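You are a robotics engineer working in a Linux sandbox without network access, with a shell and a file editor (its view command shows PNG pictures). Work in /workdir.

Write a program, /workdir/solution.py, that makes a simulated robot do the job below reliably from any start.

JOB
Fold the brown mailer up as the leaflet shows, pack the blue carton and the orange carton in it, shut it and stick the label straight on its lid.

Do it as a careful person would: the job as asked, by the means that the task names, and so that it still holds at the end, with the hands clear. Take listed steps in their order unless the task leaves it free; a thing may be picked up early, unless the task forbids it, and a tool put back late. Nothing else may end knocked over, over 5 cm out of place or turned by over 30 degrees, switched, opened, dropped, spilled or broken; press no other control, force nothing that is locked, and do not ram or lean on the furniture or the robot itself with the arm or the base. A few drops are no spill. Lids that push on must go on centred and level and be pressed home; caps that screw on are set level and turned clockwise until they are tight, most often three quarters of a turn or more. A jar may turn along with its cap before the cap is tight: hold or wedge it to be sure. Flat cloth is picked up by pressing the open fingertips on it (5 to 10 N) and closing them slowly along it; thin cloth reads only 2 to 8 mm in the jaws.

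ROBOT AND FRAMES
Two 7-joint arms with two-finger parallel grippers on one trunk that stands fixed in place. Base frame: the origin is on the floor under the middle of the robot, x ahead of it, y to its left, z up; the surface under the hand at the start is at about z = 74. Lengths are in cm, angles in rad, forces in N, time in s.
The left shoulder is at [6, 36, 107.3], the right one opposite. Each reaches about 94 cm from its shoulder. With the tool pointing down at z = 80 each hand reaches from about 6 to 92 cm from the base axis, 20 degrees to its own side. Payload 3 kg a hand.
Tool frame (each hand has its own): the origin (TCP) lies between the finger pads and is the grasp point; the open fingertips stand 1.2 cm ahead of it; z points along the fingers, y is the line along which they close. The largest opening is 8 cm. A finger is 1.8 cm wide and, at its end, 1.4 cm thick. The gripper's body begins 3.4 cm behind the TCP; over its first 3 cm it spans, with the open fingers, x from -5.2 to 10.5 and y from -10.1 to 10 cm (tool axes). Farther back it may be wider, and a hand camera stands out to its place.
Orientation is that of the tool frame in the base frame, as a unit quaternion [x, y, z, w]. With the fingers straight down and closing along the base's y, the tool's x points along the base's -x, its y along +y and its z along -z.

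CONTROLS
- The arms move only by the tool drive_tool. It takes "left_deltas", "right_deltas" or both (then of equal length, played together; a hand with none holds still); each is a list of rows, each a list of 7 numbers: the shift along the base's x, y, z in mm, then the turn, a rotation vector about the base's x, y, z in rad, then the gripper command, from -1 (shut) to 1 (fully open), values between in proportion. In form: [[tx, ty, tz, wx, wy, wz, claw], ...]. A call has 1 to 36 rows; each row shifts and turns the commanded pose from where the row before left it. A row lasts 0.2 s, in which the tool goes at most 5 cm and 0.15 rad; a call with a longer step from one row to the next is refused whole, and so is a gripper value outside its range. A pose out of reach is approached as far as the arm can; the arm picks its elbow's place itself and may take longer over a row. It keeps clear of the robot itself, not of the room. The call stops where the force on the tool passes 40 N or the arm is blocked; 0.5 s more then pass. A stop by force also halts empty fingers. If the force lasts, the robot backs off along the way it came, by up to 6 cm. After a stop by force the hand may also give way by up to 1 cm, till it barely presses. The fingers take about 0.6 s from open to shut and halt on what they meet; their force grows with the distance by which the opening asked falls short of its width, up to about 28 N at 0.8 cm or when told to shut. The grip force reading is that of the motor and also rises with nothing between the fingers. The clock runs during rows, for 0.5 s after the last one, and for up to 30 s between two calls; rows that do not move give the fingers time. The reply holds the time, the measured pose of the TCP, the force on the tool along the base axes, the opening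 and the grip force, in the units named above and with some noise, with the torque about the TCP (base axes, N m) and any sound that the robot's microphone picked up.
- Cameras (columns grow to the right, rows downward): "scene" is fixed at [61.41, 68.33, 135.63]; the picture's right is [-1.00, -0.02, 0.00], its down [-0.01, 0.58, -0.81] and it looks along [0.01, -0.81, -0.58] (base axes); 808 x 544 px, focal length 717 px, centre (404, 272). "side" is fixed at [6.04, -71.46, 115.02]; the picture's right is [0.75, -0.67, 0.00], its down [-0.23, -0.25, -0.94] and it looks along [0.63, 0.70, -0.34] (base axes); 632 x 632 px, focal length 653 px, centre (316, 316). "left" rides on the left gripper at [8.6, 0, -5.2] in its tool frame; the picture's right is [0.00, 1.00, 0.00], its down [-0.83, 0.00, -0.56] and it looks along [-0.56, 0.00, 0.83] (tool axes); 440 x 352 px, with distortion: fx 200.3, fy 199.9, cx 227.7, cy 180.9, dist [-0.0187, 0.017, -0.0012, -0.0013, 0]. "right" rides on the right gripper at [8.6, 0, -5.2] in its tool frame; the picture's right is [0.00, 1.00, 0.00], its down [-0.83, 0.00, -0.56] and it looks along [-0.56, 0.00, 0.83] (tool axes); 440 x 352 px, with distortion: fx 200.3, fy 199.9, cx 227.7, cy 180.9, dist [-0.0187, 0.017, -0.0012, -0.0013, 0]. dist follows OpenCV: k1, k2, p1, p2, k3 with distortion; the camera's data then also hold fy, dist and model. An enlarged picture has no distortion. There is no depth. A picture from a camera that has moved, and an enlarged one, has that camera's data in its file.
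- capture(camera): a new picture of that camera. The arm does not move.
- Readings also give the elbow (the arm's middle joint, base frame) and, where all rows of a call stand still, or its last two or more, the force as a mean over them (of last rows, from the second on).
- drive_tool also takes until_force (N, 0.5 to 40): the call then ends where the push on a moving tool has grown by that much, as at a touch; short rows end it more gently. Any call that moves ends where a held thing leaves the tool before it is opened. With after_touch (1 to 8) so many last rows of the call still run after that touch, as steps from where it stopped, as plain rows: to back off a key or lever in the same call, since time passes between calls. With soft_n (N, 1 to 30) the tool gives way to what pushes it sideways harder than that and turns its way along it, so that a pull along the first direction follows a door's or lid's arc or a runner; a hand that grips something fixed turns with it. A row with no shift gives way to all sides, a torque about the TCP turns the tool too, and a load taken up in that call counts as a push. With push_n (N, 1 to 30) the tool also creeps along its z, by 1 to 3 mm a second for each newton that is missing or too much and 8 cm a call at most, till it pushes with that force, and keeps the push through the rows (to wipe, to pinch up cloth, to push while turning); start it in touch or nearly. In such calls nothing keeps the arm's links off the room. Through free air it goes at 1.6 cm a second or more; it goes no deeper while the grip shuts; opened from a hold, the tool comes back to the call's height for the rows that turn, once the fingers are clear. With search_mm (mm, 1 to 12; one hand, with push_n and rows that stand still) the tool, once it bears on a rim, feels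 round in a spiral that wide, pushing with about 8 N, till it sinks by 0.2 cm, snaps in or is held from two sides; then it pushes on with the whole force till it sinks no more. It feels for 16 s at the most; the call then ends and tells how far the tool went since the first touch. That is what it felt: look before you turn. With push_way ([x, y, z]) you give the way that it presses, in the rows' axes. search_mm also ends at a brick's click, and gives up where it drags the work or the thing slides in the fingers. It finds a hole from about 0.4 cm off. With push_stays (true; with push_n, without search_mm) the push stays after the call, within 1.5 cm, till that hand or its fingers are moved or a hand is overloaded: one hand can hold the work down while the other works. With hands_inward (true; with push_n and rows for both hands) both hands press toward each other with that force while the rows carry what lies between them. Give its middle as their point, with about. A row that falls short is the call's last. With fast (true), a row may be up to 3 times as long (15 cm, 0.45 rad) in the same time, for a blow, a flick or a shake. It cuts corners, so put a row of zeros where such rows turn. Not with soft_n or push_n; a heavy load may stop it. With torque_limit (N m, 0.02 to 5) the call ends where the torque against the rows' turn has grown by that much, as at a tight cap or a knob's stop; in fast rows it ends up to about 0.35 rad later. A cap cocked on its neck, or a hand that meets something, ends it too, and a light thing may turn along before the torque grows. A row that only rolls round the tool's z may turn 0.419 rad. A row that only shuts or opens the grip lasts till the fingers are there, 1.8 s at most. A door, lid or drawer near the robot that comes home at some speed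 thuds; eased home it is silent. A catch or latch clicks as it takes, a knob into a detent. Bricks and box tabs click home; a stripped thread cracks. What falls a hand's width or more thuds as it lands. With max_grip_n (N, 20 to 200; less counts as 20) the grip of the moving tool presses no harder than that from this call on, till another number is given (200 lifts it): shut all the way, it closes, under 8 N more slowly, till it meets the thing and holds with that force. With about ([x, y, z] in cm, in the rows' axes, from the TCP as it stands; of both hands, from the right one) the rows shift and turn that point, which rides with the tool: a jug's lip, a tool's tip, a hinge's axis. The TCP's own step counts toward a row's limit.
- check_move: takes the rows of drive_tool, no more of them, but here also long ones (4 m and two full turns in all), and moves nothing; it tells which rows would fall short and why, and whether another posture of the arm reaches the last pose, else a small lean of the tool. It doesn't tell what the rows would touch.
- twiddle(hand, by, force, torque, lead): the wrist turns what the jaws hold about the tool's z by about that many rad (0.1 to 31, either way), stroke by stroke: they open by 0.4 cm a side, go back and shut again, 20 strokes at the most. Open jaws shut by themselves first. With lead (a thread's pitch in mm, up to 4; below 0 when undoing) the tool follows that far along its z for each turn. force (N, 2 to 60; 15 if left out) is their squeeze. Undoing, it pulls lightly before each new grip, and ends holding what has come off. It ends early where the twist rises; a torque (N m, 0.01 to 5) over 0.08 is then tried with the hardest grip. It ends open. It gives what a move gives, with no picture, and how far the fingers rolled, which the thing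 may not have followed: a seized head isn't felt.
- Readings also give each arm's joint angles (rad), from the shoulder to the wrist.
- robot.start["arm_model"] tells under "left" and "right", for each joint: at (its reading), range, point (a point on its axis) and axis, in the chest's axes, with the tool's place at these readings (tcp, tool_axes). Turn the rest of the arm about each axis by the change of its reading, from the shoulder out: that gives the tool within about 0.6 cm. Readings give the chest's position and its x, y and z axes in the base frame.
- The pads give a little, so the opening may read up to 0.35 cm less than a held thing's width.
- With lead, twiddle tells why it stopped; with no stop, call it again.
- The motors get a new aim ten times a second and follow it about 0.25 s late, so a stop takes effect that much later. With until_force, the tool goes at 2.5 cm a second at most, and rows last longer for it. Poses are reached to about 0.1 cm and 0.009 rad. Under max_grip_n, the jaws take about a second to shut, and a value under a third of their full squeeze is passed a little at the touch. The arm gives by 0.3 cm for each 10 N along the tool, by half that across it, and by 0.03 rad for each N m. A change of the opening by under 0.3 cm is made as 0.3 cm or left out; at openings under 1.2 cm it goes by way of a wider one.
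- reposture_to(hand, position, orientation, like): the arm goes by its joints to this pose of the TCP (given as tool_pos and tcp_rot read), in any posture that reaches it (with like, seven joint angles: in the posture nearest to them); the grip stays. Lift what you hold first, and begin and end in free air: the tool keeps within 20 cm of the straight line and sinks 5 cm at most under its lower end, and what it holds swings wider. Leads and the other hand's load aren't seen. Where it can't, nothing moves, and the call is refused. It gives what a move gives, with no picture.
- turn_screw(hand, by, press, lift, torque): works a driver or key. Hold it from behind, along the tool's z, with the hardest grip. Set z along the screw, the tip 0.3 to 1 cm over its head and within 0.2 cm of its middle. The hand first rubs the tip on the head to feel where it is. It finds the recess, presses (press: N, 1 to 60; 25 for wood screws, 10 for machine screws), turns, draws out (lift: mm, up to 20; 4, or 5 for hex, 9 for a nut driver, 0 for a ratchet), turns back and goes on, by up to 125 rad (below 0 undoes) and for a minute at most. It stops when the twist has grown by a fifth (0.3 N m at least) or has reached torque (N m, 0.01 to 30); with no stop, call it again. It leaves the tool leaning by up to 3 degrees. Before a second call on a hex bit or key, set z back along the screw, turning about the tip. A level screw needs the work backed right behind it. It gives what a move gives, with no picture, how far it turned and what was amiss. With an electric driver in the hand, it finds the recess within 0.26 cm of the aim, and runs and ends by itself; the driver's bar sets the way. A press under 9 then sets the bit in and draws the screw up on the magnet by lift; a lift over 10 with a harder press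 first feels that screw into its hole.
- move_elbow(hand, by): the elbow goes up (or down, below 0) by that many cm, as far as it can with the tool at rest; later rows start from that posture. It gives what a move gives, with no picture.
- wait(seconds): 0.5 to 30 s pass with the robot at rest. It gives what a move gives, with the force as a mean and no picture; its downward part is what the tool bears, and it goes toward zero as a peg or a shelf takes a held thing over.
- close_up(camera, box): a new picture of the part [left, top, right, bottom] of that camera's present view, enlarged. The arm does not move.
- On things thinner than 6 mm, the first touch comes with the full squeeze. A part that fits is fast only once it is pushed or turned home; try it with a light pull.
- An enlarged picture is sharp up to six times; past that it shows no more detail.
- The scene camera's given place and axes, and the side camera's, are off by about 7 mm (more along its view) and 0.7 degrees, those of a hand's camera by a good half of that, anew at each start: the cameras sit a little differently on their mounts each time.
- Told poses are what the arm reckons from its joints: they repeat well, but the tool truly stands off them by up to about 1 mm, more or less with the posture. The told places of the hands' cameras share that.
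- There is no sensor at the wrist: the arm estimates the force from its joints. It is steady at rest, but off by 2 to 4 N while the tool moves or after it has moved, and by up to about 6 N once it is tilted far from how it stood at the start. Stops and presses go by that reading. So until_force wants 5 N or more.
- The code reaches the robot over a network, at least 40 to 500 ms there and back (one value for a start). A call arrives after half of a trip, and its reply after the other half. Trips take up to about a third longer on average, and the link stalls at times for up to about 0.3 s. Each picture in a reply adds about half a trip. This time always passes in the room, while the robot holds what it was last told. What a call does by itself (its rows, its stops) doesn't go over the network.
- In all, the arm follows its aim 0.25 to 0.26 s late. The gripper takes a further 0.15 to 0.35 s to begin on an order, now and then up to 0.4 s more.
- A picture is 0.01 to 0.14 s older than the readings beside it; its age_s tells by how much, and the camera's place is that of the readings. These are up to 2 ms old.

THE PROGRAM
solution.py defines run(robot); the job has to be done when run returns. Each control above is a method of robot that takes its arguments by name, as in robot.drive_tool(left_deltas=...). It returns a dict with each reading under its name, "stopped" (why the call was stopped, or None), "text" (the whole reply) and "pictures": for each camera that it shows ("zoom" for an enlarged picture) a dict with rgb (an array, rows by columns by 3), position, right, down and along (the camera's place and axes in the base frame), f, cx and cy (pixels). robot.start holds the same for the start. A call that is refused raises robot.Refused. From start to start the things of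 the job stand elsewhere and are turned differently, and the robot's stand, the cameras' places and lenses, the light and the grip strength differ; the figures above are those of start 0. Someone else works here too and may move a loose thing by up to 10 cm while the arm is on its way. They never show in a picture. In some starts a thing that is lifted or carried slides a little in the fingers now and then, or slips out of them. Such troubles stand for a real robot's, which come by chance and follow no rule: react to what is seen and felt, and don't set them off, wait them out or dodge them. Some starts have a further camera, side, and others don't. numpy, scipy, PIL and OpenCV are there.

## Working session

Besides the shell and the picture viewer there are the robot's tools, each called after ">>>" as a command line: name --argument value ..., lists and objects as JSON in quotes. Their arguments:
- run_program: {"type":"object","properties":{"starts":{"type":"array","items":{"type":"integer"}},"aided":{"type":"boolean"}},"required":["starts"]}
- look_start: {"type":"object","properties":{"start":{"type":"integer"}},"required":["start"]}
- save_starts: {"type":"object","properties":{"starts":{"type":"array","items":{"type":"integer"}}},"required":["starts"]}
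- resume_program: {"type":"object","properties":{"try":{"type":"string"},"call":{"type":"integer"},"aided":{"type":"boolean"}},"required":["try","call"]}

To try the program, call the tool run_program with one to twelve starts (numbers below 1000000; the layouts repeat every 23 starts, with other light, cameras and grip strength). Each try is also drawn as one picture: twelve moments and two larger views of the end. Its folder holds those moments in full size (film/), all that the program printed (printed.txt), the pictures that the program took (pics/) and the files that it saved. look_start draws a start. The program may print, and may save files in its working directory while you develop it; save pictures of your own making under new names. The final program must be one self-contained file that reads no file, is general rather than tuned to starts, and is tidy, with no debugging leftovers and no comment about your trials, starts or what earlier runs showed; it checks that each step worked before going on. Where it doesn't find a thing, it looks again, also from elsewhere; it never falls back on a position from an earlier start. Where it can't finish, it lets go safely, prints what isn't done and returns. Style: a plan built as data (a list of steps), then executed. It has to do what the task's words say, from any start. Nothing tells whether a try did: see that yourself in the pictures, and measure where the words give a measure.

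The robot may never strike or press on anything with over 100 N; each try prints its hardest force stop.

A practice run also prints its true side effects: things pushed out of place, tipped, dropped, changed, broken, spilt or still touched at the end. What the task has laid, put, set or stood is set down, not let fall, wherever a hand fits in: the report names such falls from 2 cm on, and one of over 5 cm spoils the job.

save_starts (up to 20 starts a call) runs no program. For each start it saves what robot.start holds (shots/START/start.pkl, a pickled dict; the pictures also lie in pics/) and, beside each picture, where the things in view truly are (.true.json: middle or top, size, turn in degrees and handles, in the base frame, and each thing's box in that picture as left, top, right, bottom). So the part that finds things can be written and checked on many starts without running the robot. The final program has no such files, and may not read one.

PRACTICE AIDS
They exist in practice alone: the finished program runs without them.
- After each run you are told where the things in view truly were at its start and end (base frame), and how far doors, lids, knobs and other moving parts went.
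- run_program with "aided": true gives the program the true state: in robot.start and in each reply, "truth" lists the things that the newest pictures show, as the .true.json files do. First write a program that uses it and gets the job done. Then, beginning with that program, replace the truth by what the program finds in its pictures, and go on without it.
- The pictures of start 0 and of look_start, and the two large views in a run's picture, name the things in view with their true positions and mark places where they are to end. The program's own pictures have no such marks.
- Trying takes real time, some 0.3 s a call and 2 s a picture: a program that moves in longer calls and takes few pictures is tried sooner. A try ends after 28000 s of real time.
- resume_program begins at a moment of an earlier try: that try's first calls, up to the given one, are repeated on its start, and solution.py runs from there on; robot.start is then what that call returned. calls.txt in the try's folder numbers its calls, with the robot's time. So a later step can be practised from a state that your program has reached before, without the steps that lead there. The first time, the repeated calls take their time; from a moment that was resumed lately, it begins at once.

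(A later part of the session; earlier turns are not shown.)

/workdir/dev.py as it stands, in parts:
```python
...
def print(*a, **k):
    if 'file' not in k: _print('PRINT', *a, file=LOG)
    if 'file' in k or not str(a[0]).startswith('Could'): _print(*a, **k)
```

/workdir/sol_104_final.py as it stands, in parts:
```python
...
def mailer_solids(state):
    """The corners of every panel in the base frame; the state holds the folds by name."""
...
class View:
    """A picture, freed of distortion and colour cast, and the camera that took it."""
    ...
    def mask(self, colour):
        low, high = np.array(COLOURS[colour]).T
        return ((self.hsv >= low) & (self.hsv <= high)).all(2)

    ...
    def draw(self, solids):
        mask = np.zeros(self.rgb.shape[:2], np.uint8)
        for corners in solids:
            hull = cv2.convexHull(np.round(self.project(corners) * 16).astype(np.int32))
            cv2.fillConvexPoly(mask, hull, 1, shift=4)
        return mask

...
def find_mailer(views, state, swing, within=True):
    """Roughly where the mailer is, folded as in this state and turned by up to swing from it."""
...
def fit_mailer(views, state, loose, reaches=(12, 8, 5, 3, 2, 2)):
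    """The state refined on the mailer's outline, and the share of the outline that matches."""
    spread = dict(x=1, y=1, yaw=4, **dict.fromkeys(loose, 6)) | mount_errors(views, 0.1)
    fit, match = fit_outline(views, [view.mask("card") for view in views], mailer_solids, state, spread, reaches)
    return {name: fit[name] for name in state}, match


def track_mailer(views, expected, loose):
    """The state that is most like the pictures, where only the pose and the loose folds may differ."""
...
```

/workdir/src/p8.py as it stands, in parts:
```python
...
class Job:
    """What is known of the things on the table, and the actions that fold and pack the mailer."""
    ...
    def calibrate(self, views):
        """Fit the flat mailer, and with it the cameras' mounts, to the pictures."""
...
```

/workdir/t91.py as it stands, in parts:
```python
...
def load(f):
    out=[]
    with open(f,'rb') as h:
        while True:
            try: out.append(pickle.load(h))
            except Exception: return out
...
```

```bash
cd /workdir; cat src/p8.py
```

```text
# ---------------------------------------------------------------- the job

TABLE_HEIGHT = 74.0
HOME_X = 63.0
CARTON_SLOTS = {"blue": -4.0, "orange": 2.5}
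LABEL_X = 3.0
SQUARE_ENOUGH = 62  # the least fold at which an ear or a wing is out of the way
SIDE_CREASES = ("outer", "top", "inner")
CURLING = ((46, 87), (50, 96), (53, 106), (55, 117))  # folds of the lid and its tuck flap, till that clears the front wall


class Job:
    """What is known of the things on the table, and the actions that fold and pack the mailer."""

    def __init__(self, robot):
        self.robot, self.arms = robot, Arms(robot)
        self.mounts, self.views, self.overviews = {}, [], 0
        self.box, self.cartons, self.label, self.pressed = {}, {}, None, False
        self.table = self.obstacles = self.keep_out = None
        self.places, self.clicks_before, self.swivels = {}, {}, cycle((0, -1))
        self.parked, self.creased, self.locked, self.packed = set(), set(), set(), set()

    # ------------------------------------------------ moving in the mailer's frame

    def move(self, hand, way, other_way=None, **options):
        """Move one hand, or both, through right-hand poses of the mailer's frame."""
        frame, ways = Frame(**self.box), {hand: way, OTHER[hand]: other_way}
        self.arms.move({hand: [frame.pose(pose.on(hand)) for pose in way]
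                        for hand, way in ways.items() if way}, **options)

    def here(self, hand):
        return Frame(**self.box).local_pose(self.arms.aim[hand]).on(hand)

    def go_home(self):
        """Both hands go up, out and to where their cameras see the mailer."""
        middle = Frame(**self.box).point(SPIN_CENTRE)[1] if self.box else 0
        frame, ways = Frame(HOME_X, np.clip(middle, -26, 10), TABLE_HEIGHT, FACING), {}
        for hand in HANDS:
            now = frame.local_pose(self.arms.aim[hand]).on(hand)
            raised = now.level(max(now.at[2], 14))
            ways[hand] = [frame.pose(pose.on(hand))
                          for pose in (raised, raised.shifted(x=max(20 - raised.at[0], 0)), HOME)]
        try:
            self.arms.move(ways, dwell=0.2)
        except Trouble:
            self.let_go()
            for hand in HANDS:
                self.arms.reposture(hand, ways[hand][-1])
            self.arms.move({hand: way[-1:] for hand, way in ways.items()}, dwell=0.2)
        for hand in HANDS:
            self.arms.settle(hand)
            self.arms.square_elbow(hand)

    def let_go(self):
        """Lower a held carton, open the fingers and draw each low hand back, last the one that holds the card down."""
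        for hand, force in list(self.arms.pushes.items()):
            with suppress(Trouble):
                self.arms.press(hand, force, 1)
        self.arms.settle("right")
        if self.holds_carton():
            self.arms.feel("right", self.arms.aim["right"].level(TABLE_HEIGHT + 1), 2.5)
        for hand in sorted(HANDS, key=self.arms.pushes.__contains__):
            self.arms.settle(hand)
            now = self.arms.pose(hand)
            if now.at[2] < TABLE_HEIGHT + 18:
                gap = min(now.gap + 1.5, 8) if now.gap > 0.15 else 0
                with suppress(Trouble):
                    self.arms.move({hand: [now.opened(gap)]}, dwell=0.6)
                    self.arms.move({hand: [Pose(now.at - 8 * now.rot.apply(Z), now.rot, gap)]}, 8)
                self.arms.settle(hand)

    def hold_down(self, hand, pose, force=16):
        self.confirm(hand)
        self.land(hand, pose, force)

    def land(self, hand, pose, force):
        """Land the open fingertips on the card and keep it pressed to the table."""
        self.move(hand, [pose.shifted(z=0.6)], speed=8)
        self.arms.feel(hand, Frame(**self.box).pose(pose.shifted(z=-0.6).on(hand)))
        self.arms.press(hand, force, 1)

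    def take_wall(self, hand, grip, other_way=None):
        """Come from above and in front, and shut the fingers on the front wall."""
        before = grip.shifted(y=-2).opened(6)
        self.move(hand, [before.shifted(x=8, z=12), before.shifted(z=7)], other_way)
        self.confirm(hand)
        self.move(hand, [before, grip.opened(2)], speed=10)
        self.move(hand, [grip], dwell=0.2)
        if not 0.08 < self.arms.pose(hand).gap < 0.7:
            raise Trouble("the front wall is not between the fingers")

    def leave_wall(self, hand):
        grip = self.here(hand).opened(2)
        self.move(hand, [grip], dwell=0.4)
        self.move(hand, [grip.shifted(y=-0.3, z=3.2), grip.shifted(y=-2, z=7)], speed=12)

    # ------------------------------------------------ looking

    def capture(self, camera):
        self.arms.call(self.robot.capture, camera=camera)
        return View(camera, self.arms.reading["pictures"][camera], self.mounts.get(camera, np.zeros(6)))

    def overview(self):
        """Pictures of the whole table from several places, each time from new ones."""
        views = [self.capture("scene")]
        sway = (0, 8, -8)[self.overviews % 3]
        self.overviews += 1
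        for x, y, z, yaw, lean in ((48, 26, 35, 0, 0), (60, 28, 33, 45, 0), (63, 21, 32, 100, 12)):
            self.arms.move({hand: [Pose(vec(x + sway / 2, sway - 5 - s * y, TABLE_HEIGHT + z),
                                        attitude(s * yaw, 0, s * lean), 8)] for hand, s in SIGN.items()},
                           dwell=0.2)
            views += [self.capture(hand) for hand in HANDS]
        return views

    def survey(self):
        """Find the things, the table and what is in the way, and choose where to work."""
        views = self.overview()
        self.box = find_mailer(views, dict(z=TABLE_HEIGHT, yaw=0), 180)
        self.go_home()
        views += [self.capture(hand) for hand in HANDS]
        self.calibrate(views)
        self.table, edge = find_table(views, TABLE_HEIGHT)
        around = self.table & (room_left(footprint(mailer_solids(self.box))) > 1.5)
        self.cartons = {colour: find_carton(views, colour, TABLE_HEIGHT, around) for colour in CARTON_SLOTS}
        self.label = find_label(views, TABLE_HEIGHT, around)
        cartons = footprint([block(*CARTON)(carton)[0] for carton in self.cartons.values()])
        hidden = around & (from_above(views, "table", TABLE_HEIGHT) == 0) & (room_left(cartons) > 2.5)
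        self.obstacles = (ndimage.binary_opening(hidden, iterations=2)
                          | footprint(block(*LABEL, 0)(self.label) + feeder_top(self.label)))
        site, bench, self.keep_out = choose_sites(self.box, edge, self.table, self.obstacles, self.cartons)
        self.places = dict(edge=site, bench=bench, packing=bench, closing=closing_place(site, bench, self.obstacles))

    def calibrate(self, views):
        """Fit the flat mailer, and with it the cameras' mounts, to the pictures."""
        fit, match = fit_outline(views, [view.mask("card") for view in views], mailer_solids, self.box,
                                 dict(x=2, y=2, yaw=4) | mount_errors(views, 0.4), (14, 10, 6, 4, 3, 2, 2))
        if match < 0.5:
            raise Trouble("the mailer's outline is not as expected")
        self.box = {name: fit[name] for name in self.box}
        for view in views:
            view.mount = self.mounts[view.camera] = view.mount + [fit[view.camera, i] for i in range(6)]

    def look(self):
        """Measure the mailer's place and folds; if it is not found, search the table and look again."""
        loose, fits = [name for name in PANELS if name in self.box and name not in self.locked], []
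        for least in (0.52, 0.45, 0.35):
            self.go_home()
            self.views = [self.capture(hand) for hand in HANDS]
            fits.append(track_mailer(self.views, self.box, loose))
            box, match = max(fits, key=lambda fit: fit[1])
            if match > least:
                self.box = box
                return self.note_locks()
            with suppress(Trouble):
                self.box = find_mailer(self.overview(), self.box, 80 if loose else 180, ~self.obstacles)
        raise Trouble("the mailer does not look as it should")

    def note_locks(self):
        """A locked side no longer moves, and with two of them neither do the front and back walls."""
        sides = [side for side in HANDS if self.side_is_locked(side)]
        self.locked = {f"{side} {name}" for side in sides for name in (*SIDE_CREASES, "front ear", "back ear")}
        self.locked |= {"front", "back"} if len(sides) == 2 else set()
        self.box.update(dict.fromkeys(self.locked, 90))

    def confirm(self, *hands):
        """Make sure, just before a touch, that the mailer is still where it was."""
        box, match = fit_mailer([self.capture(hand) for hand in hands], self.box, ())
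        if match < 0.25 or not is_near(box, self.box, 0.9, 0.9, 4):
            raise Trouble("the mailer has moved")

    def is_at(self, place, along=2.2, across=4, turned=8):
        return is_near(self.box, self.places[place], along, across, turned)

    # ------------------------------------------------ cartons

    def room(self):
        return room_left(self.obstacles | raised_panels(self.box))

    def make_room(self, carton):
        """Draw the mailer aside if the carton lies too close to its walls for the hand."""
        if (raised_panels(self.box) & (np.linalg.norm(GRID - [carton["x"], carton["y"]], axis=2) < 11)).any():
            self.places["packing"] = dict(self.places["bench"], y=self.box["y"] + 11)
            self.go_home()
            self.carry("packing")
            self.look()

    def pick(self, colour):
        """Take the carton, looking at it from close above until it is seen to stay; returns the grip."""
        for _ in range(4):
            before = self.cartons[colour]
            self.make_room(before)
            above = Frame(**before).pose(carton_grip(before, self.room())).opened(8).shifted(z=10)
            self.arms.move({"right": [above.level(self.arms.aim["right"].at[2]), above]}, dwell=0.2)
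            carton = self.cartons[colour] = self.find_again(colour)
            if math.hypot(carton["x"] - before["x"], carton["y"] - before["y"]) < 2:
                grip = carton_grip(carton, self.room())
                self.grasp(Frame(**carton).pose(grip), 2.4)
                return grip
            self.arms.move({"right": [self.arms.aim["right"].level(TABLE_HEIGHT + HOME.at[2])]})
        raise Trouble("the carton does not stay in one place")

    def pick_inside(self, colour, grip):
        """Take hold again of a carton that has slipped into the mailer."""
        self.move("right", [grip.shifted(y=-2).level(z).opened(8) for z in (20, 13)], dwell=0.2)
        x, _, _ = find_packed([self.capture("right")], colour, self.box)
        grip = grip.shifted(x=np.clip(x, -3, 3) - grip.at[0])
        self.move("right", [grip.level(8).opened(grip.gap + 1.8)])
        self.grasp(Frame(**self.box).pose(grip), 1.8)

    def grasp(self, pose, play):
        wide, tight = pose.opened(min(pose.gap + play, 8)), pose.opened(pose.gap - 0.8)
        self.arms.move({"right": [wide.shifted(z=1.8)]}, 12)
        if self.arms.feel("right", wide, 2.5):
            raise Trouble("a finger has landed on the carton")
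        self.arms.move({"right": [tight]}, dwell=0.4)
        self.arms.move({"right": [tight.shifted(z=1.5)]}, 10)
        self.check_carton_held()

    def find_again(self, colour):
        """Where the carton is now, seen from the right hand or else in an overview."""
        around = self.table & ~self.obstacles & ~footprint(mailer_solids(self.box))
        try:
            return find_carton([self.capture("right")], colour, TABLE_HEIGHT, around)
        except Trouble:
            self.go_home()
            carton = find_carton(self.overview(), colour, TABLE_HEIGHT, around)
            self.go_home()
            return carton

    def holds_carton(self):
        return self.arms.pose("right").gap > max(self.arms.aim["right"].gap + 0.3, CARTON[0] - 0.5)

    def check_carton_held(self):
        if not self.holds_carton():
            raise Trouble("the carton is not in the fingers")

    def set_down(self, pose):
        self.check_carton_held()
        self.arms.move({"right": [pose.shifted(z=1.2)]}, 8)
        self.check_carton_held()
        self.arms.feel("right", pose.shifted(z=-0.8))
        landed = self.arms.aim["right"].opened(min(pose.gap + 1.5, 8))
        self.arms.move({"right": [landed]}, dwell=0.4)
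        self.arms.move({"right": [landed.shifted(z=2.5)]}, 10)

    def out_of_the_way(self, colour):
        return colour in self.parked or lies_clear(self.cartons[colour], self.keep_out)

    def park(self, colour, grip=None):
        """Put the carton on the nearest free spot that the work does not need."""
        grip, room = grip or self.pick(colour), self.room()
        held = self.arms.aim["right"].shifted(z=1.5)
        place, _ = parking_place(colour, self.cartons, self.keep_out, self.table, room)
        goals = [Frame(**dict(place, yaw=place["yaw"] + turn)).pose(grip).opened(held.gap) for turn in (0, 180)]
        goal = max(goals, key=lambda goal: min(comfort("right", goal, room), 1) - (goal.rot * held.rot.inv()).magnitude() / 9)
        self.arms.move({"right": [held, goal.shifted(z=3)]})
        self.check_carton_held()
        self.cartons[colour] = place
        self.set_down(goal)
        self.parked.add(colour)

    def is_inside(self, colour):
        return area_seen(self.views, colour, self.box, rectangle(-7.5, 7.5, -5, 5), CARD + CARTON[2]) > 5

    def is_packed(self, colour):
        return colour in self.packed and self.is_inside(colour)

    def fetch(self, colour, goal):
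        """Carry the carton low round the lid, then over the side wall to above its goal."""
        grip = self.pick(colour)
        if grip.at[2] < 2 or grip.gap > CARTON[0]:
            self.park(colour, grip)
            raise Trouble("the carton had to be laid out better first")
        held = self.here("right").level(4.8)
        x, y, z = held.at
        self.move("right", [held, held._replace(at=vec(max(x, 25), min(y, 13), z)), goal._replace(at=vec(25, -3, z))])
        self.check_carton_held()
        self.confirm("left")
        self.move("right", [goal._replace(at=vec(20, -2, 8.7)), goal.shifted(y=-1.2).level(8.7), goal.level(7)])

    def pack(self, colour):
        """Lower the carton in where the fingers have room, and push it on to its place."""
        slot = CARTON_SLOTS[colour]
        goal = Pose(vec(np.clip(slot, -2.5, 2.5), -0.2, 2 + CARD), stance(), CARTON[0] - 0.8)
        if self.is_inside(colour):
            self.pick_inside(colour, goal.opened(CARTON[0]))
        else:
            self.fetch(colour, goal)
        self.set_down(Frame(**self.box).pose(goal))
        self.packed.add(colour)
        if slot < goal.at[0]:
            pusher = goal.opened(0).shifted(x=4.3, z=0.2)
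            self.move("right", [pusher.shifted(z=2.5), pusher, pusher.shifted(x=slot + 3.65 - pusher.at[0]),
< truncated lines 295-352 >
        self.move("left", [ON_FLOOR.shifted(z=2.2)], speed=10)
        self.arms.feel("left", Frame(**self.box).pose(ON_FLOOR.shifted(z=-0.6).on("left")))
        self.arms.press("left", 16, 1.4)
        self.move("right", [*map(behind_lid, steps(26, 92, 9))], speed=10, dwell=2)
        self.move("right", [*map(behind_lid, steps(92, 36, 10)), behind_lid(34).shifted(x=8)], speed=12)
        self.arms.ease_off("left")

    def fold_back(self):
        """Bend the back wall over by the lid and press it down, so that it springs back to upright."""
        first = max(self.box["back"] + self.box.get("lid", 0) / 2 - 14, 28)
        start = behind_lid(first)
        self.move("left", [ON_FLAP.shifted(z=10), ON_FLAP.shifted(z=5)],
                  [Pose(vec(26, 12, 18), stance(), 0), start.shifted(9, 0, 2)])
        self.hold_down("left", ON_FLAP, 20)
        self.box.update({"back": 86, "left back ear": -15, "right back ear": -15})
        self.move("right", [start.shifted(x=5), *map(behind_lid, steps(first, 145, 8))], speed=9)
        self.move("right", [*map(over_back_wall, (143, 151, 160))], speed=3, dwell=7)
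        self.creased.add("back")
        self.move("right", [over_back_wall(140), *map(behind_lid, steps(130, 68, 10)), behind_lid(66).shifted(9, 0, 2)],
                  speed=12)
        self.arms.ease_off("left")

    def carry(self, place):
        """Draw the mailer to one of its places by the front wall."""
        hand, grip = "right" if self.box["y"] > -17 else "left", wall_grip(3, self.box["front"])
        self.take_wall(hand, grip)
        self.move(hand, [grip.shifted(z=0.3)], speed=5)
        self.box.update(self.places[place])
        self.move(hand, [grip.shifted(z=0.3), grip], speed=10, spin=20)
        self.leave_wall(hand)

    def fold_ears(self, hand):
        """Sweep this side's ears inward, well past square, while the other hand holds its flap."""
        self.arms.reposture(hand, self.arms.aim[hand], swivel=1)
        self.move(OTHER[hand], [ON_FLAP.shifted(z=10), ON_FLAP.shifted(z=5)])
        self.hold_down(OTHER[hand], ON_FLAP)
        if self.box[f"{hand} back ear"] <= SQUARE_ENOUGH:
            self.sweep_back_ear(hand)
        self.sweep_front_ear(hand)
        self.arms.ease_off(OTHER[hand])

    def sweep_back_ear(self, hand):
        if self.box["back"] > 81:
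            self.nudge_lid(hand, -1, 25)
        self.box.update({"back": 79, f"{hand} back ear": 86})
        ear = partial(on_ear, 1, wall=79)
        start, rest = ear(-30), ear(78)
        self.move(hand, [start.shifted(5, 0, 14), start.shifted(4, 0, 7)])
        self.move(hand, [start.shifted(x=4), start.shifted(x=2), start], speed=12)
        self.move(hand, [*map(ear, steps(-12.5, 150, 12.5))], speed=6, dwell=5)
        self.move(hand, [*map(ear, steps(150, 78, 18)), rest.shifted(0, -0.5, 2), rest.shifted(1, -1.5, 7)], speed=12)

    def sweep_front_ear(self, hand):
        self.box[f"{hand} front ear"] = 86
        ear = partial(on_ear, -1, wall=np.clip(self.box["front"], 78, 88))
        start = ear(-28)
        self.move(hand, [start.shifted(0, -1, 8), start.shifted(y=-1), start])
        self.move(hand, [*map(ear, steps(-28, 145, 12))], speed=7, dwell=5)
        self.move(hand, [*map(ear, steps(145, 70, 18)), ear(70).shifted(z=8)], speed=12)

    def side_turn(self, hand):
        """How far the side flap's three creases are folded in all."""
        return sum(self.box.get(f"{hand} {name}", 0) for name in SIDE_CREASES)

    def has_clicked(self, hand):
        return self.arms.clicks > self.clicks_before.get(hand, math.inf)

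    def side_is_locked(self, hand):
        return self.has_clicked(hand) and self.side_turn(hand) > 240

    def fold_side(self, hand):
        """Fold the side flap over the ears, roll its inner wall down and lock it."""
        outer, turn = self.box.get(f"{hand} outer", 0), self.side_turn(hand)
        self.take_wall(OTHER[hand], SIDE_GRIP)
        if turn < 240:
            self.clicks_before[hand] = self.arms.clicks
            if self.side_is_locked(OTHER[hand]) or self.box.get("lid", 0) > 2:
                self.nudge_lid(hand, -1, 38)
            else:
                self.nudge_lid(hand, 1, 20)
        self.box.update({f"{hand} {name}": 90 for name in SIDE_CREASES})
        if turn < 100:
            self.hook_flap(hand, (outer + turn) / 2)
        if turn < 240:
            start = flap_roll(80)
            self.move(hand, [start.shifted(4, 0, 4), start.shifted(4, 0, -1.2), start.shifted(-2, 0, -0.5),
                             *map(flap_roll, steps(115, 150, 12))], speed=12)
            self.move(hand, [flap_roll(turn) for turn in steps(150, 240, 7)], speed=5)
        else:
            self.move(hand, [astride_side(8.3, 0, 4).level(12), astride_side(8.3, 0, 4)], speed=12)
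        self.lock_side(hand)

    def nudge_lid(self, hand, way, lean):
        """Push the lid forward, which rights the back wall, or backward, out of a flap's way."""
        start = lid_nudge(way, -20).shifted(y=3 * way)
        self.move(hand, [start.shifted(10, 0, 4), start.shifted(8, 0, 2), start])
        self.move(hand, [lid_nudge(way, angle) for angle in steps(-20, lean, 12)], speed=8, dwell=2)
        self.move(hand, [lid_nudge(way, angle) for angle in steps(lean, -15, 18)]
                  + [lid_nudge(way, -15).shifted(10, 0, 2)], speed=14)

    def hook_flap(self, hand, first):
        """Tilt the mailer to get a finger under the side flap, and bend the flap over the ears."""
        tilt, pivot = max(14 - first, 0), 9 if self.side_is_locked(OTHER[hand]) else 20

        def finger(turn, angle):
            return flap_hook(turn).turned(about(Y, -angle), -pivot * X)

        def holder(angle):
            return SIDE_GRIP.turned(about(Y, angle), pivot * X)

        start = finger(first, tilt)
        self.move(hand, [start.shifted(4, 0, 7), start.shifted(4, 0, 2)])
        self.move(hand, [start.shifted(4, 0, -0.5)], [holder(angle) for angle in steps(0, tilt, 5)], speed=8, dwell=0.4)
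        self.move(hand, [start.shifted(z=-0.5), start], speed=8)
        shares = steps(0, 1, 0.15)[1:]
        self.move(hand, [finger(first + 55 * share, tilt * (1 - share)) for share in shares],
                  [holder(tilt * (1 - share)) for share in shares], speed=6)
        self.move(hand, [flap_hook(turn) for turn in steps(first + 55, 190, 11)], speed=7, dwell=2)
        self.move(hand, [*map(flap_hook, steps(190, 100, 18)), flap_hook(100).shifted(2, 0, 3.5)], speed=12)

    def lock_side(self, hand):
        """Press the doubled wall's tabs home; if they do not click, again with the back wall righted."""
        holder = OTHER[hand]
        self.press_side(hand)
        if not self.has_clicked(hand):
            self.leave_wall(holder)
            start = lid_nudge(1, -20).shifted(y=3)
            self.move(holder, [start.shifted(9, -8, 4), start.shifted(8, 0, 2), start])
            self.move(holder, [lid_nudge(1, angle) for angle in steps(-20, 14, 12)], speed=6)
            self.press_side(hand)
            self.move(holder, [lid_nudge(1, -15), lid_nudge(1, -15).shifted(10, 0, 2)], speed=12)
        self.move(hand, [self.here(hand).opened(7)], dwell=0.6)
        self.move(hand, [astride_side(8.5, 0, 7).level(10)], speed=12)
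        if self.here(holder).at[2] < 6:
            self.leave_wall(holder)

    def press_side(self, hand):
        """Squeeze the doubled wall while rocking it, then press it down with the palm, at last with a loose grip."""
        self.move(hand, [astride_side(8.05, -2, 2.3)], speed=3, dwell=0.2)
        with suppress(Trouble):
            self.move(hand, [astride_side(8.2, 3, 1.2), astride_side(8.4, 7, 0.5), astride_side(8.5, 12, 0.3),
                             astride_side(8.5, 0, 0.3)], speed=1, spin=9)
        for gap in (0.7, 1.4):
            self.move(hand, [astride_side(8.5, 0, gap)], speed=3, spin=20, dwell=0.4)
            self.arms.press(hand, 28, 2.4)
            self.arms.ease_off(hand, 0.7)
            if not self.has_clicked(hand):
                break

    def fold_wing(self, hand):
        """Sweep the wing forward and squeeze it against the lid."""
        start = on_wing(-25)
        self.take_wall(OTHER[hand], wall_grip(3),
                       [Pose(vec(27, 6, 22), stance(0, 20), 7), start.shifted(8, 0, 6)])
        self.box[f"{hand} wing"] = 85
        self.move(hand, [start.shifted(x=4), start], speed=12)
        self.move(hand, [on_wing(fold) for fold in steps(0, 135, 15)], speed=8)
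        self.move(hand, [wing_squeeze(3.6), wing_squeeze(1.9)], speed=5, dwell=1.6)
        self.move(hand, [on_wing(130), on_wing(100), on_wing(70), on_wing(70).shifted(x=3)], speed=10)
        self.move(hand, [self.here(hand).shifted(x=10)], speed=15)
        self.leave_wall(OTHER[hand])

    def kink_tuck(self):
        """Take the tuck flap deep between the fingers and bend it forward."""
        fold = self.box.get("tuck", 0)
        start = tuck_grip(self.box.get("lid", 0), fold)
        self.move("left", [start.opened(8).shifted(x=10, z=7), start.opened(8).shifted(z=7)])
        self.confirm("left")
        self.box.update(lid=0, tuck=25)
        self.move("left", [start.opened(8)], speed=8)
        self.move("left", [start], dwell=0.2)
        self.move("left", [tuck_grip(-2, angle).shifted(z=-0.3) for angle in steps(fold, 52, 9)],
                  speed=4, spin=20, dwell=2)
        self.move("left", [tuck_grip(-2, 40), tuck_grip(-2, 28)], speed=6)
        self.move("left", [tuck_grip(-2, 28).opened(8)], dwell=0.6)
        self.move("left", [tuck_grip(-2, 28).opened(8).shifted(y=-1.5, z=7)], speed=12)

    def fold_tuck(self):
        """Fold the kinked tuck flap down with the palm."""
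        fold = self.box["tuck"]
        start = on_tuck_edge(self.box.get("lid", 0), fold).shifted(z=0.6)
        self.move("left", [start.shifted(x=10, z=6), start.shifted(z=6)])
        self.confirm("left")
        self.box.update(lid=2, tuck=48)
        self.move("left", [start], speed=8)
        self.move("left", [on_tuck_edge(4, angle) for angle in steps(fold + 10, 90, 9)], speed=3, dwell=1.6)
        self.move("left", [*(on_tuck_edge(4, angle) for angle in (75, 60, 45)), on_tuck_edge(4, 45).shifted(z=7)],
                  speed=10)

    def shut_lid(self):
        """Curl the tuck flap under the lid, against a backstop, and steer it in behind the front wall."""
        way, beside = lid_lowering(self.box["lid"], self.box["tuck"]), BACKSTOP.shifted(1, 1.4, 0)
        self.move("left", [way[0].shifted(8, 0.5, 5), way[0].shifted(0, 0.5, 4.2)],
                  [Pose(vec(26, 10, 18), stance(0, 20), 0), beside.shifted(7, 0, 3), beside])
        self.confirm("left")
        self.box.update(lid=85, tuck=94)
        self.move("left", way, [beside] * (len(way) - 6) + [BACKSTOP], speed=6)
        self.move("left", [steer(*mark) for mark in CURLING], speed=3.5, dwell=1)
        self.move("left", [*(steer(lid, CURLING[-1][1]) for lid in (60, 64, 68, 72)), steer(72.5, 104)], speed=2.5)
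        self.move("left", [lid_push(lid) for lid in (72, 76, 80, 85, 89)], speed=5)
        self.move("left", [lid_push(89).level(12)], [beside, beside.shifted(9, 0, 6)], speed=10)

    def press_lid(self):
        """Press the tucked-in lid home near its front edge."""
        thumb = Pose(vec(-1, -3.5, 6.65), stance(90), 0)
        self.move("left", [thumb.level(20)])
        self.confirm("left")
        self.box.update(lid=90, tuck=90)
        self.move("left", [thumb.level(10)])
        self.move("left", [thumb], speed=6, dwell=2)
        self.creased.add("lid")

    # ------------------------------------------------ the label

    def label_is_on(self):
        return all(area_seen([view], "white", self.box, rectangle(-1, 7, -5, 5), LID_HINGE[2]) > 22
                   for view in self.views)

    def see_label(self):
        """Look at the feeder from close above; tells whether the label lies on it."""
        above = Pose(vec(-2, -3, 14), about(X, 14) * stance(-90), 8)
        self.arms.move({"left": [Frame(**self.label).pose(above)]}, dwell=0.4)
        label = find_label_near(self.capture("left"), self.label)
        self.label = label or self.label
        return label is not None

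    def take_label(self):
        """Pinch the label's overhanging end and peel it off its feeder."""
        if not self.see_label():
            self.go_home()
            self.label = find_label(self.overview(), TABLE_HEIGHT, self.table & ~raised_panels(self.box))
            self.go_home()
            if not self.see_label():
                raise Trouble("there is no label on the feeder")
        self.arms.reposture("left", self.arms.aim["left"], next(self.swivels))
        frame, before, pinched = Frame(**self.label), label_pinch(-12), label_pinch(58, shut=True)
        for way, speed in (([before.shifted(y=-5, z=8), before.shifted(y=-5)], 22), ([before], 5),
                           ([*map(label_pinch, steps(10, 58, 8))], 1), ([pinched], 2)):
            self.arms.move({"left": [*map(frame.pose, way)]}, speed, dwell=0.2)
        self.arms.kept_shut = "left"
        self.arms.move({"left": [frame.pose(pinched.shifted(y=y, z=z)) for y, z in ((-0.4, 2.5), (-1.4, 5.5), (-3.4, 8.5))]}, 3)
        if self.see_label():
            self.arms.kept_shut = None
            raise Trouble("the label is still on its feeder")

    def lay_label(self):
        """Lay the label from its free end, hold that end down and let go."""
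        if not self.arms.kept_shut:
            self.take_label()
        start, laid = label_laying(0, -LABEL_X), label_laying(1, -LABEL_X)
        hold = dab(LABEL_X, 2.7, about(Z, 46) * stance(90, out=54))
        self.move("left", [Pose(vec(0, -3, 21), stance(90), 0), start.shifted(z=6)], [hold.shifted(16, 6, 10)])
        self.confirm("left", "right")
        self.move("left", [start.shifted(z=1)], speed=8)
        self.move("left", [start, laid], speed=3)
        self.move("right", [hold.shifted(6, 4, 4), hold.shifted(1, 1, 1)])
        self.move("right", [hold.shifted(z=0.4), hold.shifted(z=-0.25)], speed=2, dwell=0.6)
        opened, self.arms.kept_shut = laid.shifted(0, 0.55, 0.45).opened(1.4), None
        self.move("left", [opened], speed=2, dwell=0.6)
        self.move("left", [opened.shifted(y=-4)], speed=2)
        self.move("left", [opened.shifted(0, -8, 5), HOME.opened(0)], speed=15)
        self.move("right", [hold.shifted(z=1.5), hold.shifted(6, 4, 6)], speed=10)

    def press_label(self):
        """Dab the label down all over."""
        spots = [dab(LABEL_X + x, y) for x, y in ((0, 0), (-1.3, -2.2), (1.3, -2.2), (1.3, 2.2), (-1.3, 2.2))]
        self.move("right", [spots[0].shifted(z=9)])
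        self.confirm("right")
        for spot in spots:
            self.move("right", [spot.shifted(z=0.8)], speed=10)
            self.arms.feel("right", Frame(**self.box).pose(spot.shifted(z=-0.5)))
            self.arms.ease_off("right", 1.2)
        self.pressed = True
```

```bash
cd /workdir; sed -n 293,354p src/p8.py; echo -----; cat src/p9.py; echo ----; cat src/p5.py
```

```text
            pusher = goal.opened(0).shifted(x=4.3, z=0.2)
            self.move("right", [pusher.shifted(z=2.5), pusher, pusher.shifted(x=slot + 3.65 - pusher.at[0]),
                                pusher.shifted(x=-1.5)], speed=8)
        self.move("right", [self.here("right").level(8), goal.shifted(y=-2).level(14).opened(8)])

    # ------------------------------------------------ the folds

    def slide(self):
        """Cage the flat mailer between two fingertips and slide it toward the table's edge."""
        cage, route = choose_slide(self.box, self.places["edge"], room_left(self.obstacles))

        def poses(states, slack):
            holds = {hand: in_nook(states, *hold, slack) for hand, hold in cage.items()}
            return {hand: [hold._replace(at=at) for at in hold.at] for hand, hold in holds.items()}

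        for hand in set(HANDS) - set(cage):
            self.arms.move({hand: [Pose(vec(45, -40 * SIGN[hand], TABLE_HEIGHT + 32), attitude(45 * SIGN[hand]), 8)]})
        self.arms.move({hand: [pose.shifted(z=17), pose.shifted(z=9)] for hand, (pose,) in poses(route[:1], 0.9).items()})
        self.confirm(*cage)
        landing = poses([self.box], 0.9)
        self.arms.move({hand: [pose.shifted(z=0.55)] for hand, (pose,) in landing.items()}, 12)
        rises = {}
        for hand, (pose,) in landing.items():
            self.arms.feel(hand, pose.shifted(z=-0.55), 0.6)
            rises[hand] = max(self.arms.pose(hand).at[2] - pose.at[2], 0.04) + SOLE_CLEARANCE
            self.arms.move({hand: [pose.shifted(z=rises[hand])]})
        if max(rises.values()) > 0.8 * CARD + SOLE_CLEARANCE:
            raise Trouble("a finger has landed on the mailer")
        self.arms.move({hand: [pose.shifted(z=rises[hand]) for pose in way + poses(route[-1:], 0.7)[hand]]
                        for hand, way in poses(route, 0.2).items()}, 2.5, until_force=28)
        self.box.update(route[-1])

    def fold_front(self):
        """Fold the overhanging front wall well past upright, so that it springs back to upright."""
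        hand, fold = "right" if self.box["y"] > 0 else "left", self.box.get("front", 0)
        rest, start = on_card(1.5, 1.5, stance(180, back=26)), ramp(fold - 12)
        self.move(hand, [start.shifted(10, -6, 16), start.shifted(0, -6, 10)],
                  [rest.shifted(10, 0, 14), rest.shifted(z=5)])
        self.hold_down(OTHER[hand], rest, 20)
        self.move(hand, [start.shifted(y=-4), start], speed=15)
        self.box.update({"front": 85, "left front ear": -15, "right front ear": -15})
        self.move(hand, [*map(ramp, steps(fold, 140, 10))], speed=3)
        self.arms.press(hand, 24, 7)
        self.creased.add("front")
        self.arms.ease_off(hand, 1.5)
        self.move(hand, [self.here(hand).shifted(0, -1.5, 1.5), ramp(80).shifted(0, -3, 6)], speed=12)
        self.arms.ease_off(OTHER[hand])

    def raise_back(self):
        """Tilt the mailer by its front wall, get a finger under the lid, and raise the back wall."""
        grip, start = wall_grip(3, self.box["front"]), behind_lid(26)
        self.take_wall("left", grip, [Pose(vec(25, 14, 16), stance(), 0), start.shifted(7, 0, 4)])
        self.move("left", [grip.turned(about(Y, tilt), 20 * X) for tilt in (6, 12, 17)],
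                  [start.shifted(x=6)], speed=8, dwell=0.4)
        self.box.update({"back": 42, "lid": 5, "left wing": 0, "right wing": 5})
        self.move("right", [start], speed=8)
        resting = grip.turned(about(X, 13), vec(0, -FLOOR_EDGE, -0.2))
        self.move("left", [resting], speed=5, dwell=0.2)
        self.move("left", [resting.opened(3)], dwell=0.4)
        self.move("left", [resting.opened(3).shifted(y=-1.5).level(10), ON_FLOOR.shifted(z=9)], speed=15)
        self.move("left", [ON_FLOOR.shifted(z=2.2)], speed=10)
        self.arms.feel("left", Frame(**self.box).pose(ON_FLOOR.shifted(z=-0.6).on("left")))
-----

# ---------------------------------------------------------------- the plan

Step = namedtuple("Step", "title action done place tries", defaults=(None, 3))


def make_plan(job):
    """The steps in their order: the action, the test that it has been achieved, and the mailer's place for it."""
    def folded(least, *panels):
        return lambda: all(job.box.get(panel, 0) > least for panel in panels)

    def creased(least, panel):
        return lambda: panel in job.creased and job.box[panel] > least

    plan = [Step("find the things", job.survey, lambda: bool(job.places))]
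    plan += [Step(f"move the {colour} carton aside", partial(job.park, colour), partial(job.out_of_the_way, colour),
                  tries=5) for colour in CARTON_SLOTS]
    plan += [
        Step("slide the mailer to the table's edge", job.slide, partial(job.is_at, "edge", 0.9, 2.5, 4.5), tries=12),
        Step("fold the front wall up", job.fold_front, creased(78, "front")),
        Step("raise the back wall", job.raise_back, folded(28, "back")),
        Step("fold the back wall up", job.fold_back, creased(78, "back")),
        Step("draw the mailer to the bench", partial(job.carry, "bench"), partial(job.is_at, "bench", 1.2, 3, 5)),
    ]
    plan += [Step(f"fold the {side} ears in", partial(job.fold_ears, side),
                  folded(SQUARE_ENOUGH, f"{side} front ear", f"{side} back ear"), "bench") for side in HANDS[::-1]]
    plan += [Step(f"fold and lock the {side} side", partial(job.fold_side, side),
                  partial(job.side_is_locked, side), "bench") for side in HANDS]
    plan += [Step(f"pack the {colour} carton", partial(job.pack, colour), partial(job.is_packed, colour), "packing", 6)
             for colour in CARTON_SLOTS]
    plan += [Step(f"fold the {side} wing", partial(job.fold_wing, side), folded(SQUARE_ENOUGH, f"{side} wing"),
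                  "bench") for side in HANDS]
    plan += [
        Step("draw the mailer to the middle", partial(job.carry, "closing"), partial(job.is_at, "closing", 1.2, 2, 4)),
        Step("kink the tuck flap", job.kink_tuck, folded(17, "tuck"), "closing"),
        Step("fold the tuck flap", job.fold_tuck, folded(38, "tuck"), "closing"),
        Step("shut the lid", job.shut_lid, folded(76, "lid")),
        Step("press the lid home", job.press_lid, creased(82, "lid")),
        Step("lay the label on the lid", job.lay_label, job.label_is_on),
        Step("press the label on", job.press_label, lambda: job.pressed and job.label_is_on()),
    ]
    return plan


def carry_out(job, step):
    """Try a step until it is seen to be achieved."""
    for _ in range(step.tries):
        if step.done():
            return
        try:
            if step.place and not job.is_at(step.place):
                job.carry(step.place)
                job.look()
            step.action()
        except Trouble as trouble:
            print(f"Could not {step.title} this time: {trouble}.")
            job.let_go()
        if job.box:
            job.look()
    if not step.done():
        raise Trouble("every try has failed")


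def run(robot):
    job = Job(robot)
    plan = make_plan(job)
    for number, step in enumerate(plan):
        try:
            carry_out(job, step)
        except Trouble as trouble:
            print(f"Stopped: {trouble}. Not done: {'; '.join(step.title for step in plan[number:])}.")
            with suppress(Trouble):
                job.let_go()
            return
    print("The mailer is folded, packed, shut and labelled.")
----

# ---------------------------------------------------------------- the arms

ROW_TIME = 0.2
ROWS_PER_CALL = 36
SWIVEL = vec(0.75, 0, -1, 0, 0.35, 0.15, -0.2)  # joint turns that take the elbow inward, the tool at rest


def shoulder(hand):
    return vec(6, -36 * SIGN[hand])


def spare_reach(hand, pose):
    """How much farther from the shoulder the wrist could go."""
    x, y, z = pose.rot.inv().apply(vec(*shoulder(hand), 107.3) - pose.at).T
    return 71.9 - np.hypot(np.hypot(x, y) - 8.8, z + 21)


def blend(hand, first, last, share):
    """A pose on the way between two poses; the fingers take their last opening at once."""
    start, end = yaw_and_lean(hand, first.rot), yaw_and_lean(hand, last.rot)
    return Pose(first.at + (last.at - first.at) * share,
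                attitude(*(start + (end - start) * share)), last.gap)


def duration(hand, first, last, speed, spin):
    turns = [blend(hand, first, last, share).rot for share in np.linspace(0, 1, 7)]
    sharpest = max((b * a.inv()).magnitude() for a, b in zip(turns, turns[1:]))
    return max(np.linalg.norm(last.at - first.at) / speed, math.degrees(sharpest) * 6 / spin)


def row(first, last):
    shift, turn = (last.at - first.at) * 10, (last.rot * first.rot.inv()).as_rotvec()
    return [float(value) for value in (*shift, *turn, np.clip(last.gap / 4 - 1, -1, 1))]


class Arms:
    """Takes the hands through poses of the base frame and keeps the newest readings."""

    def __init__(self, robot):
        self.robot, self.reading, self.clicks = robot, robot.start, 0
        self.aim = {hand: self.pose(hand) for hand in HANDS}
        self.kept_shut, self.pushes = None, {}

    def pose(self, hand):
        return Pose(vec(*self.reading[f"{hand}_tool_pos"]),
                    Rotation.from_quat(self.reading[f"{hand}_tcp_rot"]),
                    self.reading[f"{hand}_grip_width"])

    def settle(self, hand):
        """Count the next rows from where the hand really is."""
        self.aim[hand] = self.pose(hand).opened(self.aim[hand].gap)

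    def call(self, control, **arguments):
        """Run one control; returns why it ended early, if it did."""
        try:
            reply = control(**arguments)
        except self.robot.Refused as refusal:
            raise Trouble(f"the robot refused: {refusal}") from None
        self.reading = {**self.reading, **reply}
        self.clicks += str(reply.get("heard")).count("click")
        return reply["stopped"] or ("a pose is out of reach" if "out of reach" in reply["text"] else None)

    def move(self, ways, speed=22, spin=42, dwell=0, **options):
        """Take each hand through its list of poses, the hands keeping step with each other."""
        ways = {hand: [pose.opened(0) for pose in way] if hand == self.kept_shut else way
                for hand, way in ways.items()}
        track = [{hand: self.aim[hand] for hand in ways}]
        self.pushes = {hand: force for hand, force in self.pushes.items() if hand not in ways}
        for index in range(max(map(len, ways.values()))):
            legs = {hand: (hand, track[-1][hand], way[min(index, len(way) - 1)])
                    for hand, way in ways.items()}
            seconds = max(duration(*leg, speed, spin) for leg in legs.values())
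            track += [{hand: blend(*leg, share) for hand, leg in legs.items()}
                      for share in steps(0, 1, ROW_TIME / max(seconds, 1e-3))[1:]]
        track += track[-1:] * round(dwell / ROW_TIME)
        for first in range(0, len(track) - 1, ROWS_PER_CALL):
            part = track[first:first + ROWS_PER_CALL + 1]
            rows = {f"{hand}_deltas": [row(a[hand], b[hand]) for a, b in zip(part, part[1:])]
                    for hand in ways}
            stop = self.call(self.robot.drive_tool, **rows, **options)
            self.aim.update(part[-1])
            if stop:
                for hand in ways:
                    self.settle(hand)
                if "left the tool" not in stop:
                    raise Trouble(stop)
                rest = track[first + int(re.search(r"row (\d+)", stop)[1]):]
                self.move({hand: [poses[hand] for poses in rest] for hand in ways},
                          speed, spin, **options)
                return

    def feel(self, hand, goal, speed=1.5):
        """Move toward the goal until the hand meets something; tells whether it did."""
        try:
            self.move({hand: [goal]}, speed, until_force=6)
        except Trouble:
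            return True
        self.settle(hand)
        return False

    def press(self, hand, force, seconds):
        """Push down with this force, and keep pushing after the call."""
        rows = [row(self.aim[hand], self.aim[hand])] * min(round(seconds / ROW_TIME), ROWS_PER_CALL)
        stop = self.call(self.robot.drive_tool, **{f"{hand}_deltas": rows}, push_n=force,
                         push_way=[0, 0, -1], push_stays=True)
        self.settle(hand)
        if stop:
            raise Trouble(stop)
        self.pushes[hand] = force

    def ease_off(self, hand, rise=2.5):
        """End a push by lifting the hand."""
        self.move({hand: [self.aim[hand].shifted(z=rise)]}, 10, dwell=0.2)
        self.settle(hand)

    def square_elbow(self, hand):
        """Bring the elbow back over the line from shoulder to hand, if it has drifted."""
        if abs(self.reading[f"{hand}_joint angles"][2]) > 0.45:
            self.reposture(hand, self.aim[hand])

    def reposture(self, hand, pose, swivel=0):
        """Try to take the pose with the elbow over the line from shoulder to hand, or swivelled inward from there."""
        out = pose.at[:2] - shoulder(hand)
        bearing = math.atan2(out[1], out[0])
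        roll = bearing - math.radians(yaw_and_lean(hand, pose.rot)[0])
        like = vec(SIGN[hand] * bearing, 0.3, 0, 2.1, 0.5, 0.8, SIGN[hand] * roll) + swivel * SWIVEL
        with suppress(Trouble):
            self.call(self.robot.reposture_to, hand=hand, position=pose.at.tolist(),
                      orientation=pose.rot.as_quat().tolist(), like=like.tolist())
        self.settle(hand)
```

```bash
cd /workdir; ls runs/104_start418/pics | grep png | tr '\n' ' '; cat runs/104_start418/printed.txt; echo; cat t88.py
```

```text
000_left.png 000_right.png 000_scene.png 000_side.png 001_scene.png 003_left.png 004_right.png 006_left.png 007_right.png 010_left.png 011_right.png 013_left.png 014_right.png 017_left.png 018_right.png 020_right.png 034_left.png 035_right.png 038_left.png 039_right.png 051_left.png 052_right.png 055_left.png 056_right.png 070_left.png 071_right.png 074_left.png 075_right.png 085_left.png 086_right.png 089_right.png 104_left.png 105_right.png 108_left.png 115_left.png 116_right.png 118_left.png 127_left.png 128_right.png 130_left.png 137_left.png 138_right.png Could not raise the back wall this time: the mailer has moved.
Could not raise the back wall this time: the mailer has moved.
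Could not raise the back wall this time: the mailer has moved.
Stopped: every try has failed. Not done: raise the back wall; fold the back wall up; draw the mailer to the bench; fold the right ears in; fold the left ears in; fold and lock the left side; fold and lock the right side; pack the blue carton; pack the orange carton; fold the left wing; fold the right wing; draw the mailer to the middle; kink the tuck flap; fold the tuck flap; shut the lid; press the lid home; lay the label on the lid; press the label on.

import glob,pickle,zlib,collections,numpy as np,re
import sol_100_final as S
res=collections.defaultdict(list)
for f in sorted(glob.glob('runs/08[4-9]*/conf_*.pk')+glob.glob('runs/09*/conf_*.pk')):
    d=pickle.loads(zlib.decompress(open(f,'rb').read()))
    vs=[S.View(c,p,d['mounts'][c]) for c,p,n in d['pics']]
    if not vs: continue
    b,m=S.fit_mailer(vs,d['expected'],())
    e=d['expected']
    res[re.sub('left|right|blue|orange','*',d['step'])].append((m,max(abs(b['x']-e['x']),abs(b['y']-e['y'])),abs(b['yaw']-e['yaw']),f[5:]))
for k,v in res.items():
    m=np.array([x[:3] for x in v])
    print(f'{k:40s} n={len(v):3d} match lowest',np.sort(m[:,0])[:5].round(2),'med',np.median(m[:,0]).round(2),'shift top',np.sort(m[:,1])[-3:].round(2),'yaw',m[:,2].max().round(1))
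```

```bash
cd /workdir; cat > t89.py <<'E'
import sys,glob,json,os,cv2,numpy as np,importlib
S=importlib.import_module(os.environ.get('M','sol_104_final'))
def pic(f):
    d=json.load(open(f[:-4]+'.json')); d['rgb']=cv2.imread(f)[...,::-1].copy(); return d
run='104_start418'
fs=sorted(glob.glob(f'runs/{run}/pics/*.png'))
fs=[f for f in fs if not os.path.basename(f).startswith('000')]
cam=lambda f: os.path.basename(f)[4:-4]
job=S.Job.__new__(S.Job); job.mounts={}
views=[S.View(cam(f),pic(f)) for f in fs[:9]]
job.box=S.find_mailer(views[:7],dict(z=74.,yaw=0),180); job.calibrate(views)
V=lambda n:S.View(n[4:],pic(f'runs/{run}/pics/{n}.png'),job.mounts[n[4:]])
vs=[V('104_left'),V('105_right')]
st={'front':85,"left front ear": -15, "right front ear": -15,'x':45.8,'y':-7.9,'yaw':-92,'z':74.}
box,m=S.track_mailer(vs,st,['front','left front ear','right front ear'])
print(box,m)
ims=[]
for n in ['104_left','108_left','118_left']:
    v=V(n); b,m=S.fit_mailer([v],box,())
    print(n,[round(float(b[k]-box[k]),2) for k in ('x','y','yaw')],m)
    raw=pic(f'runs/{run}/pics/{n}.png')['rgb'].astype(np.float32)/255
    _,s,val=cv2.split(cv2.cvtColor(raw,cv2.COLOR_RGB2HSV))
    g=raw[(s<0.2)&(val>0.25)&(val<0.95)]
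    print(' greys',len(g),np.median(g/g.mean(1,keepdims=True),0))
    im=(v.rgb.clip(0,1)*255).astype(np.uint8).copy()
    mk=np.dstack([v.mask('card')*255]*3).astype(np.uint8)
    cs,_=cv2.findContours(v.draw(S.mailer_solids(box)),cv2.RETR_LIST,cv2.CHAIN_APPROX_NONE)
    cv2.drawContours(mk,cs,-1,(255,0,0),1)
    gm=np.dstack([((s<0.2)&(val>0.25)&(val<0.95))*255]*3).astype(np.uint8)
    ims.append(np.hstack([im,mk,gm]))
cv2.imwrite('v/a.png',np.vstack(ims)[...,::-1])
E
python3 t89.py
```

```text
{'front': np.float64(87.5054248430056), 'left front ear': np.float64(-12.26150880296335), 'right front ear': np.float64(-11.005469259349951), 'x': np.float64(45.75727501244323), 'y': np.float64(-7.95872975468261), 'yaw': np.float64(-91.5393709088358), 'z': 74.0} 0.9049881235154394
104_left [-0.05, -0.07, 0.07] 0.9198113207547169
 greys 52286 [0.90851736 1.0168422  1.0771812 ]
108_left [0.0, 0.0, 0.0] 0.0
 greys 86416 [1.0657896  1.0289532  0.90066224]
118_left [0.0, 0.0, 0.0] 0.0
 greys 86912 [1.0652174  1.0290238  0.90128756]
```

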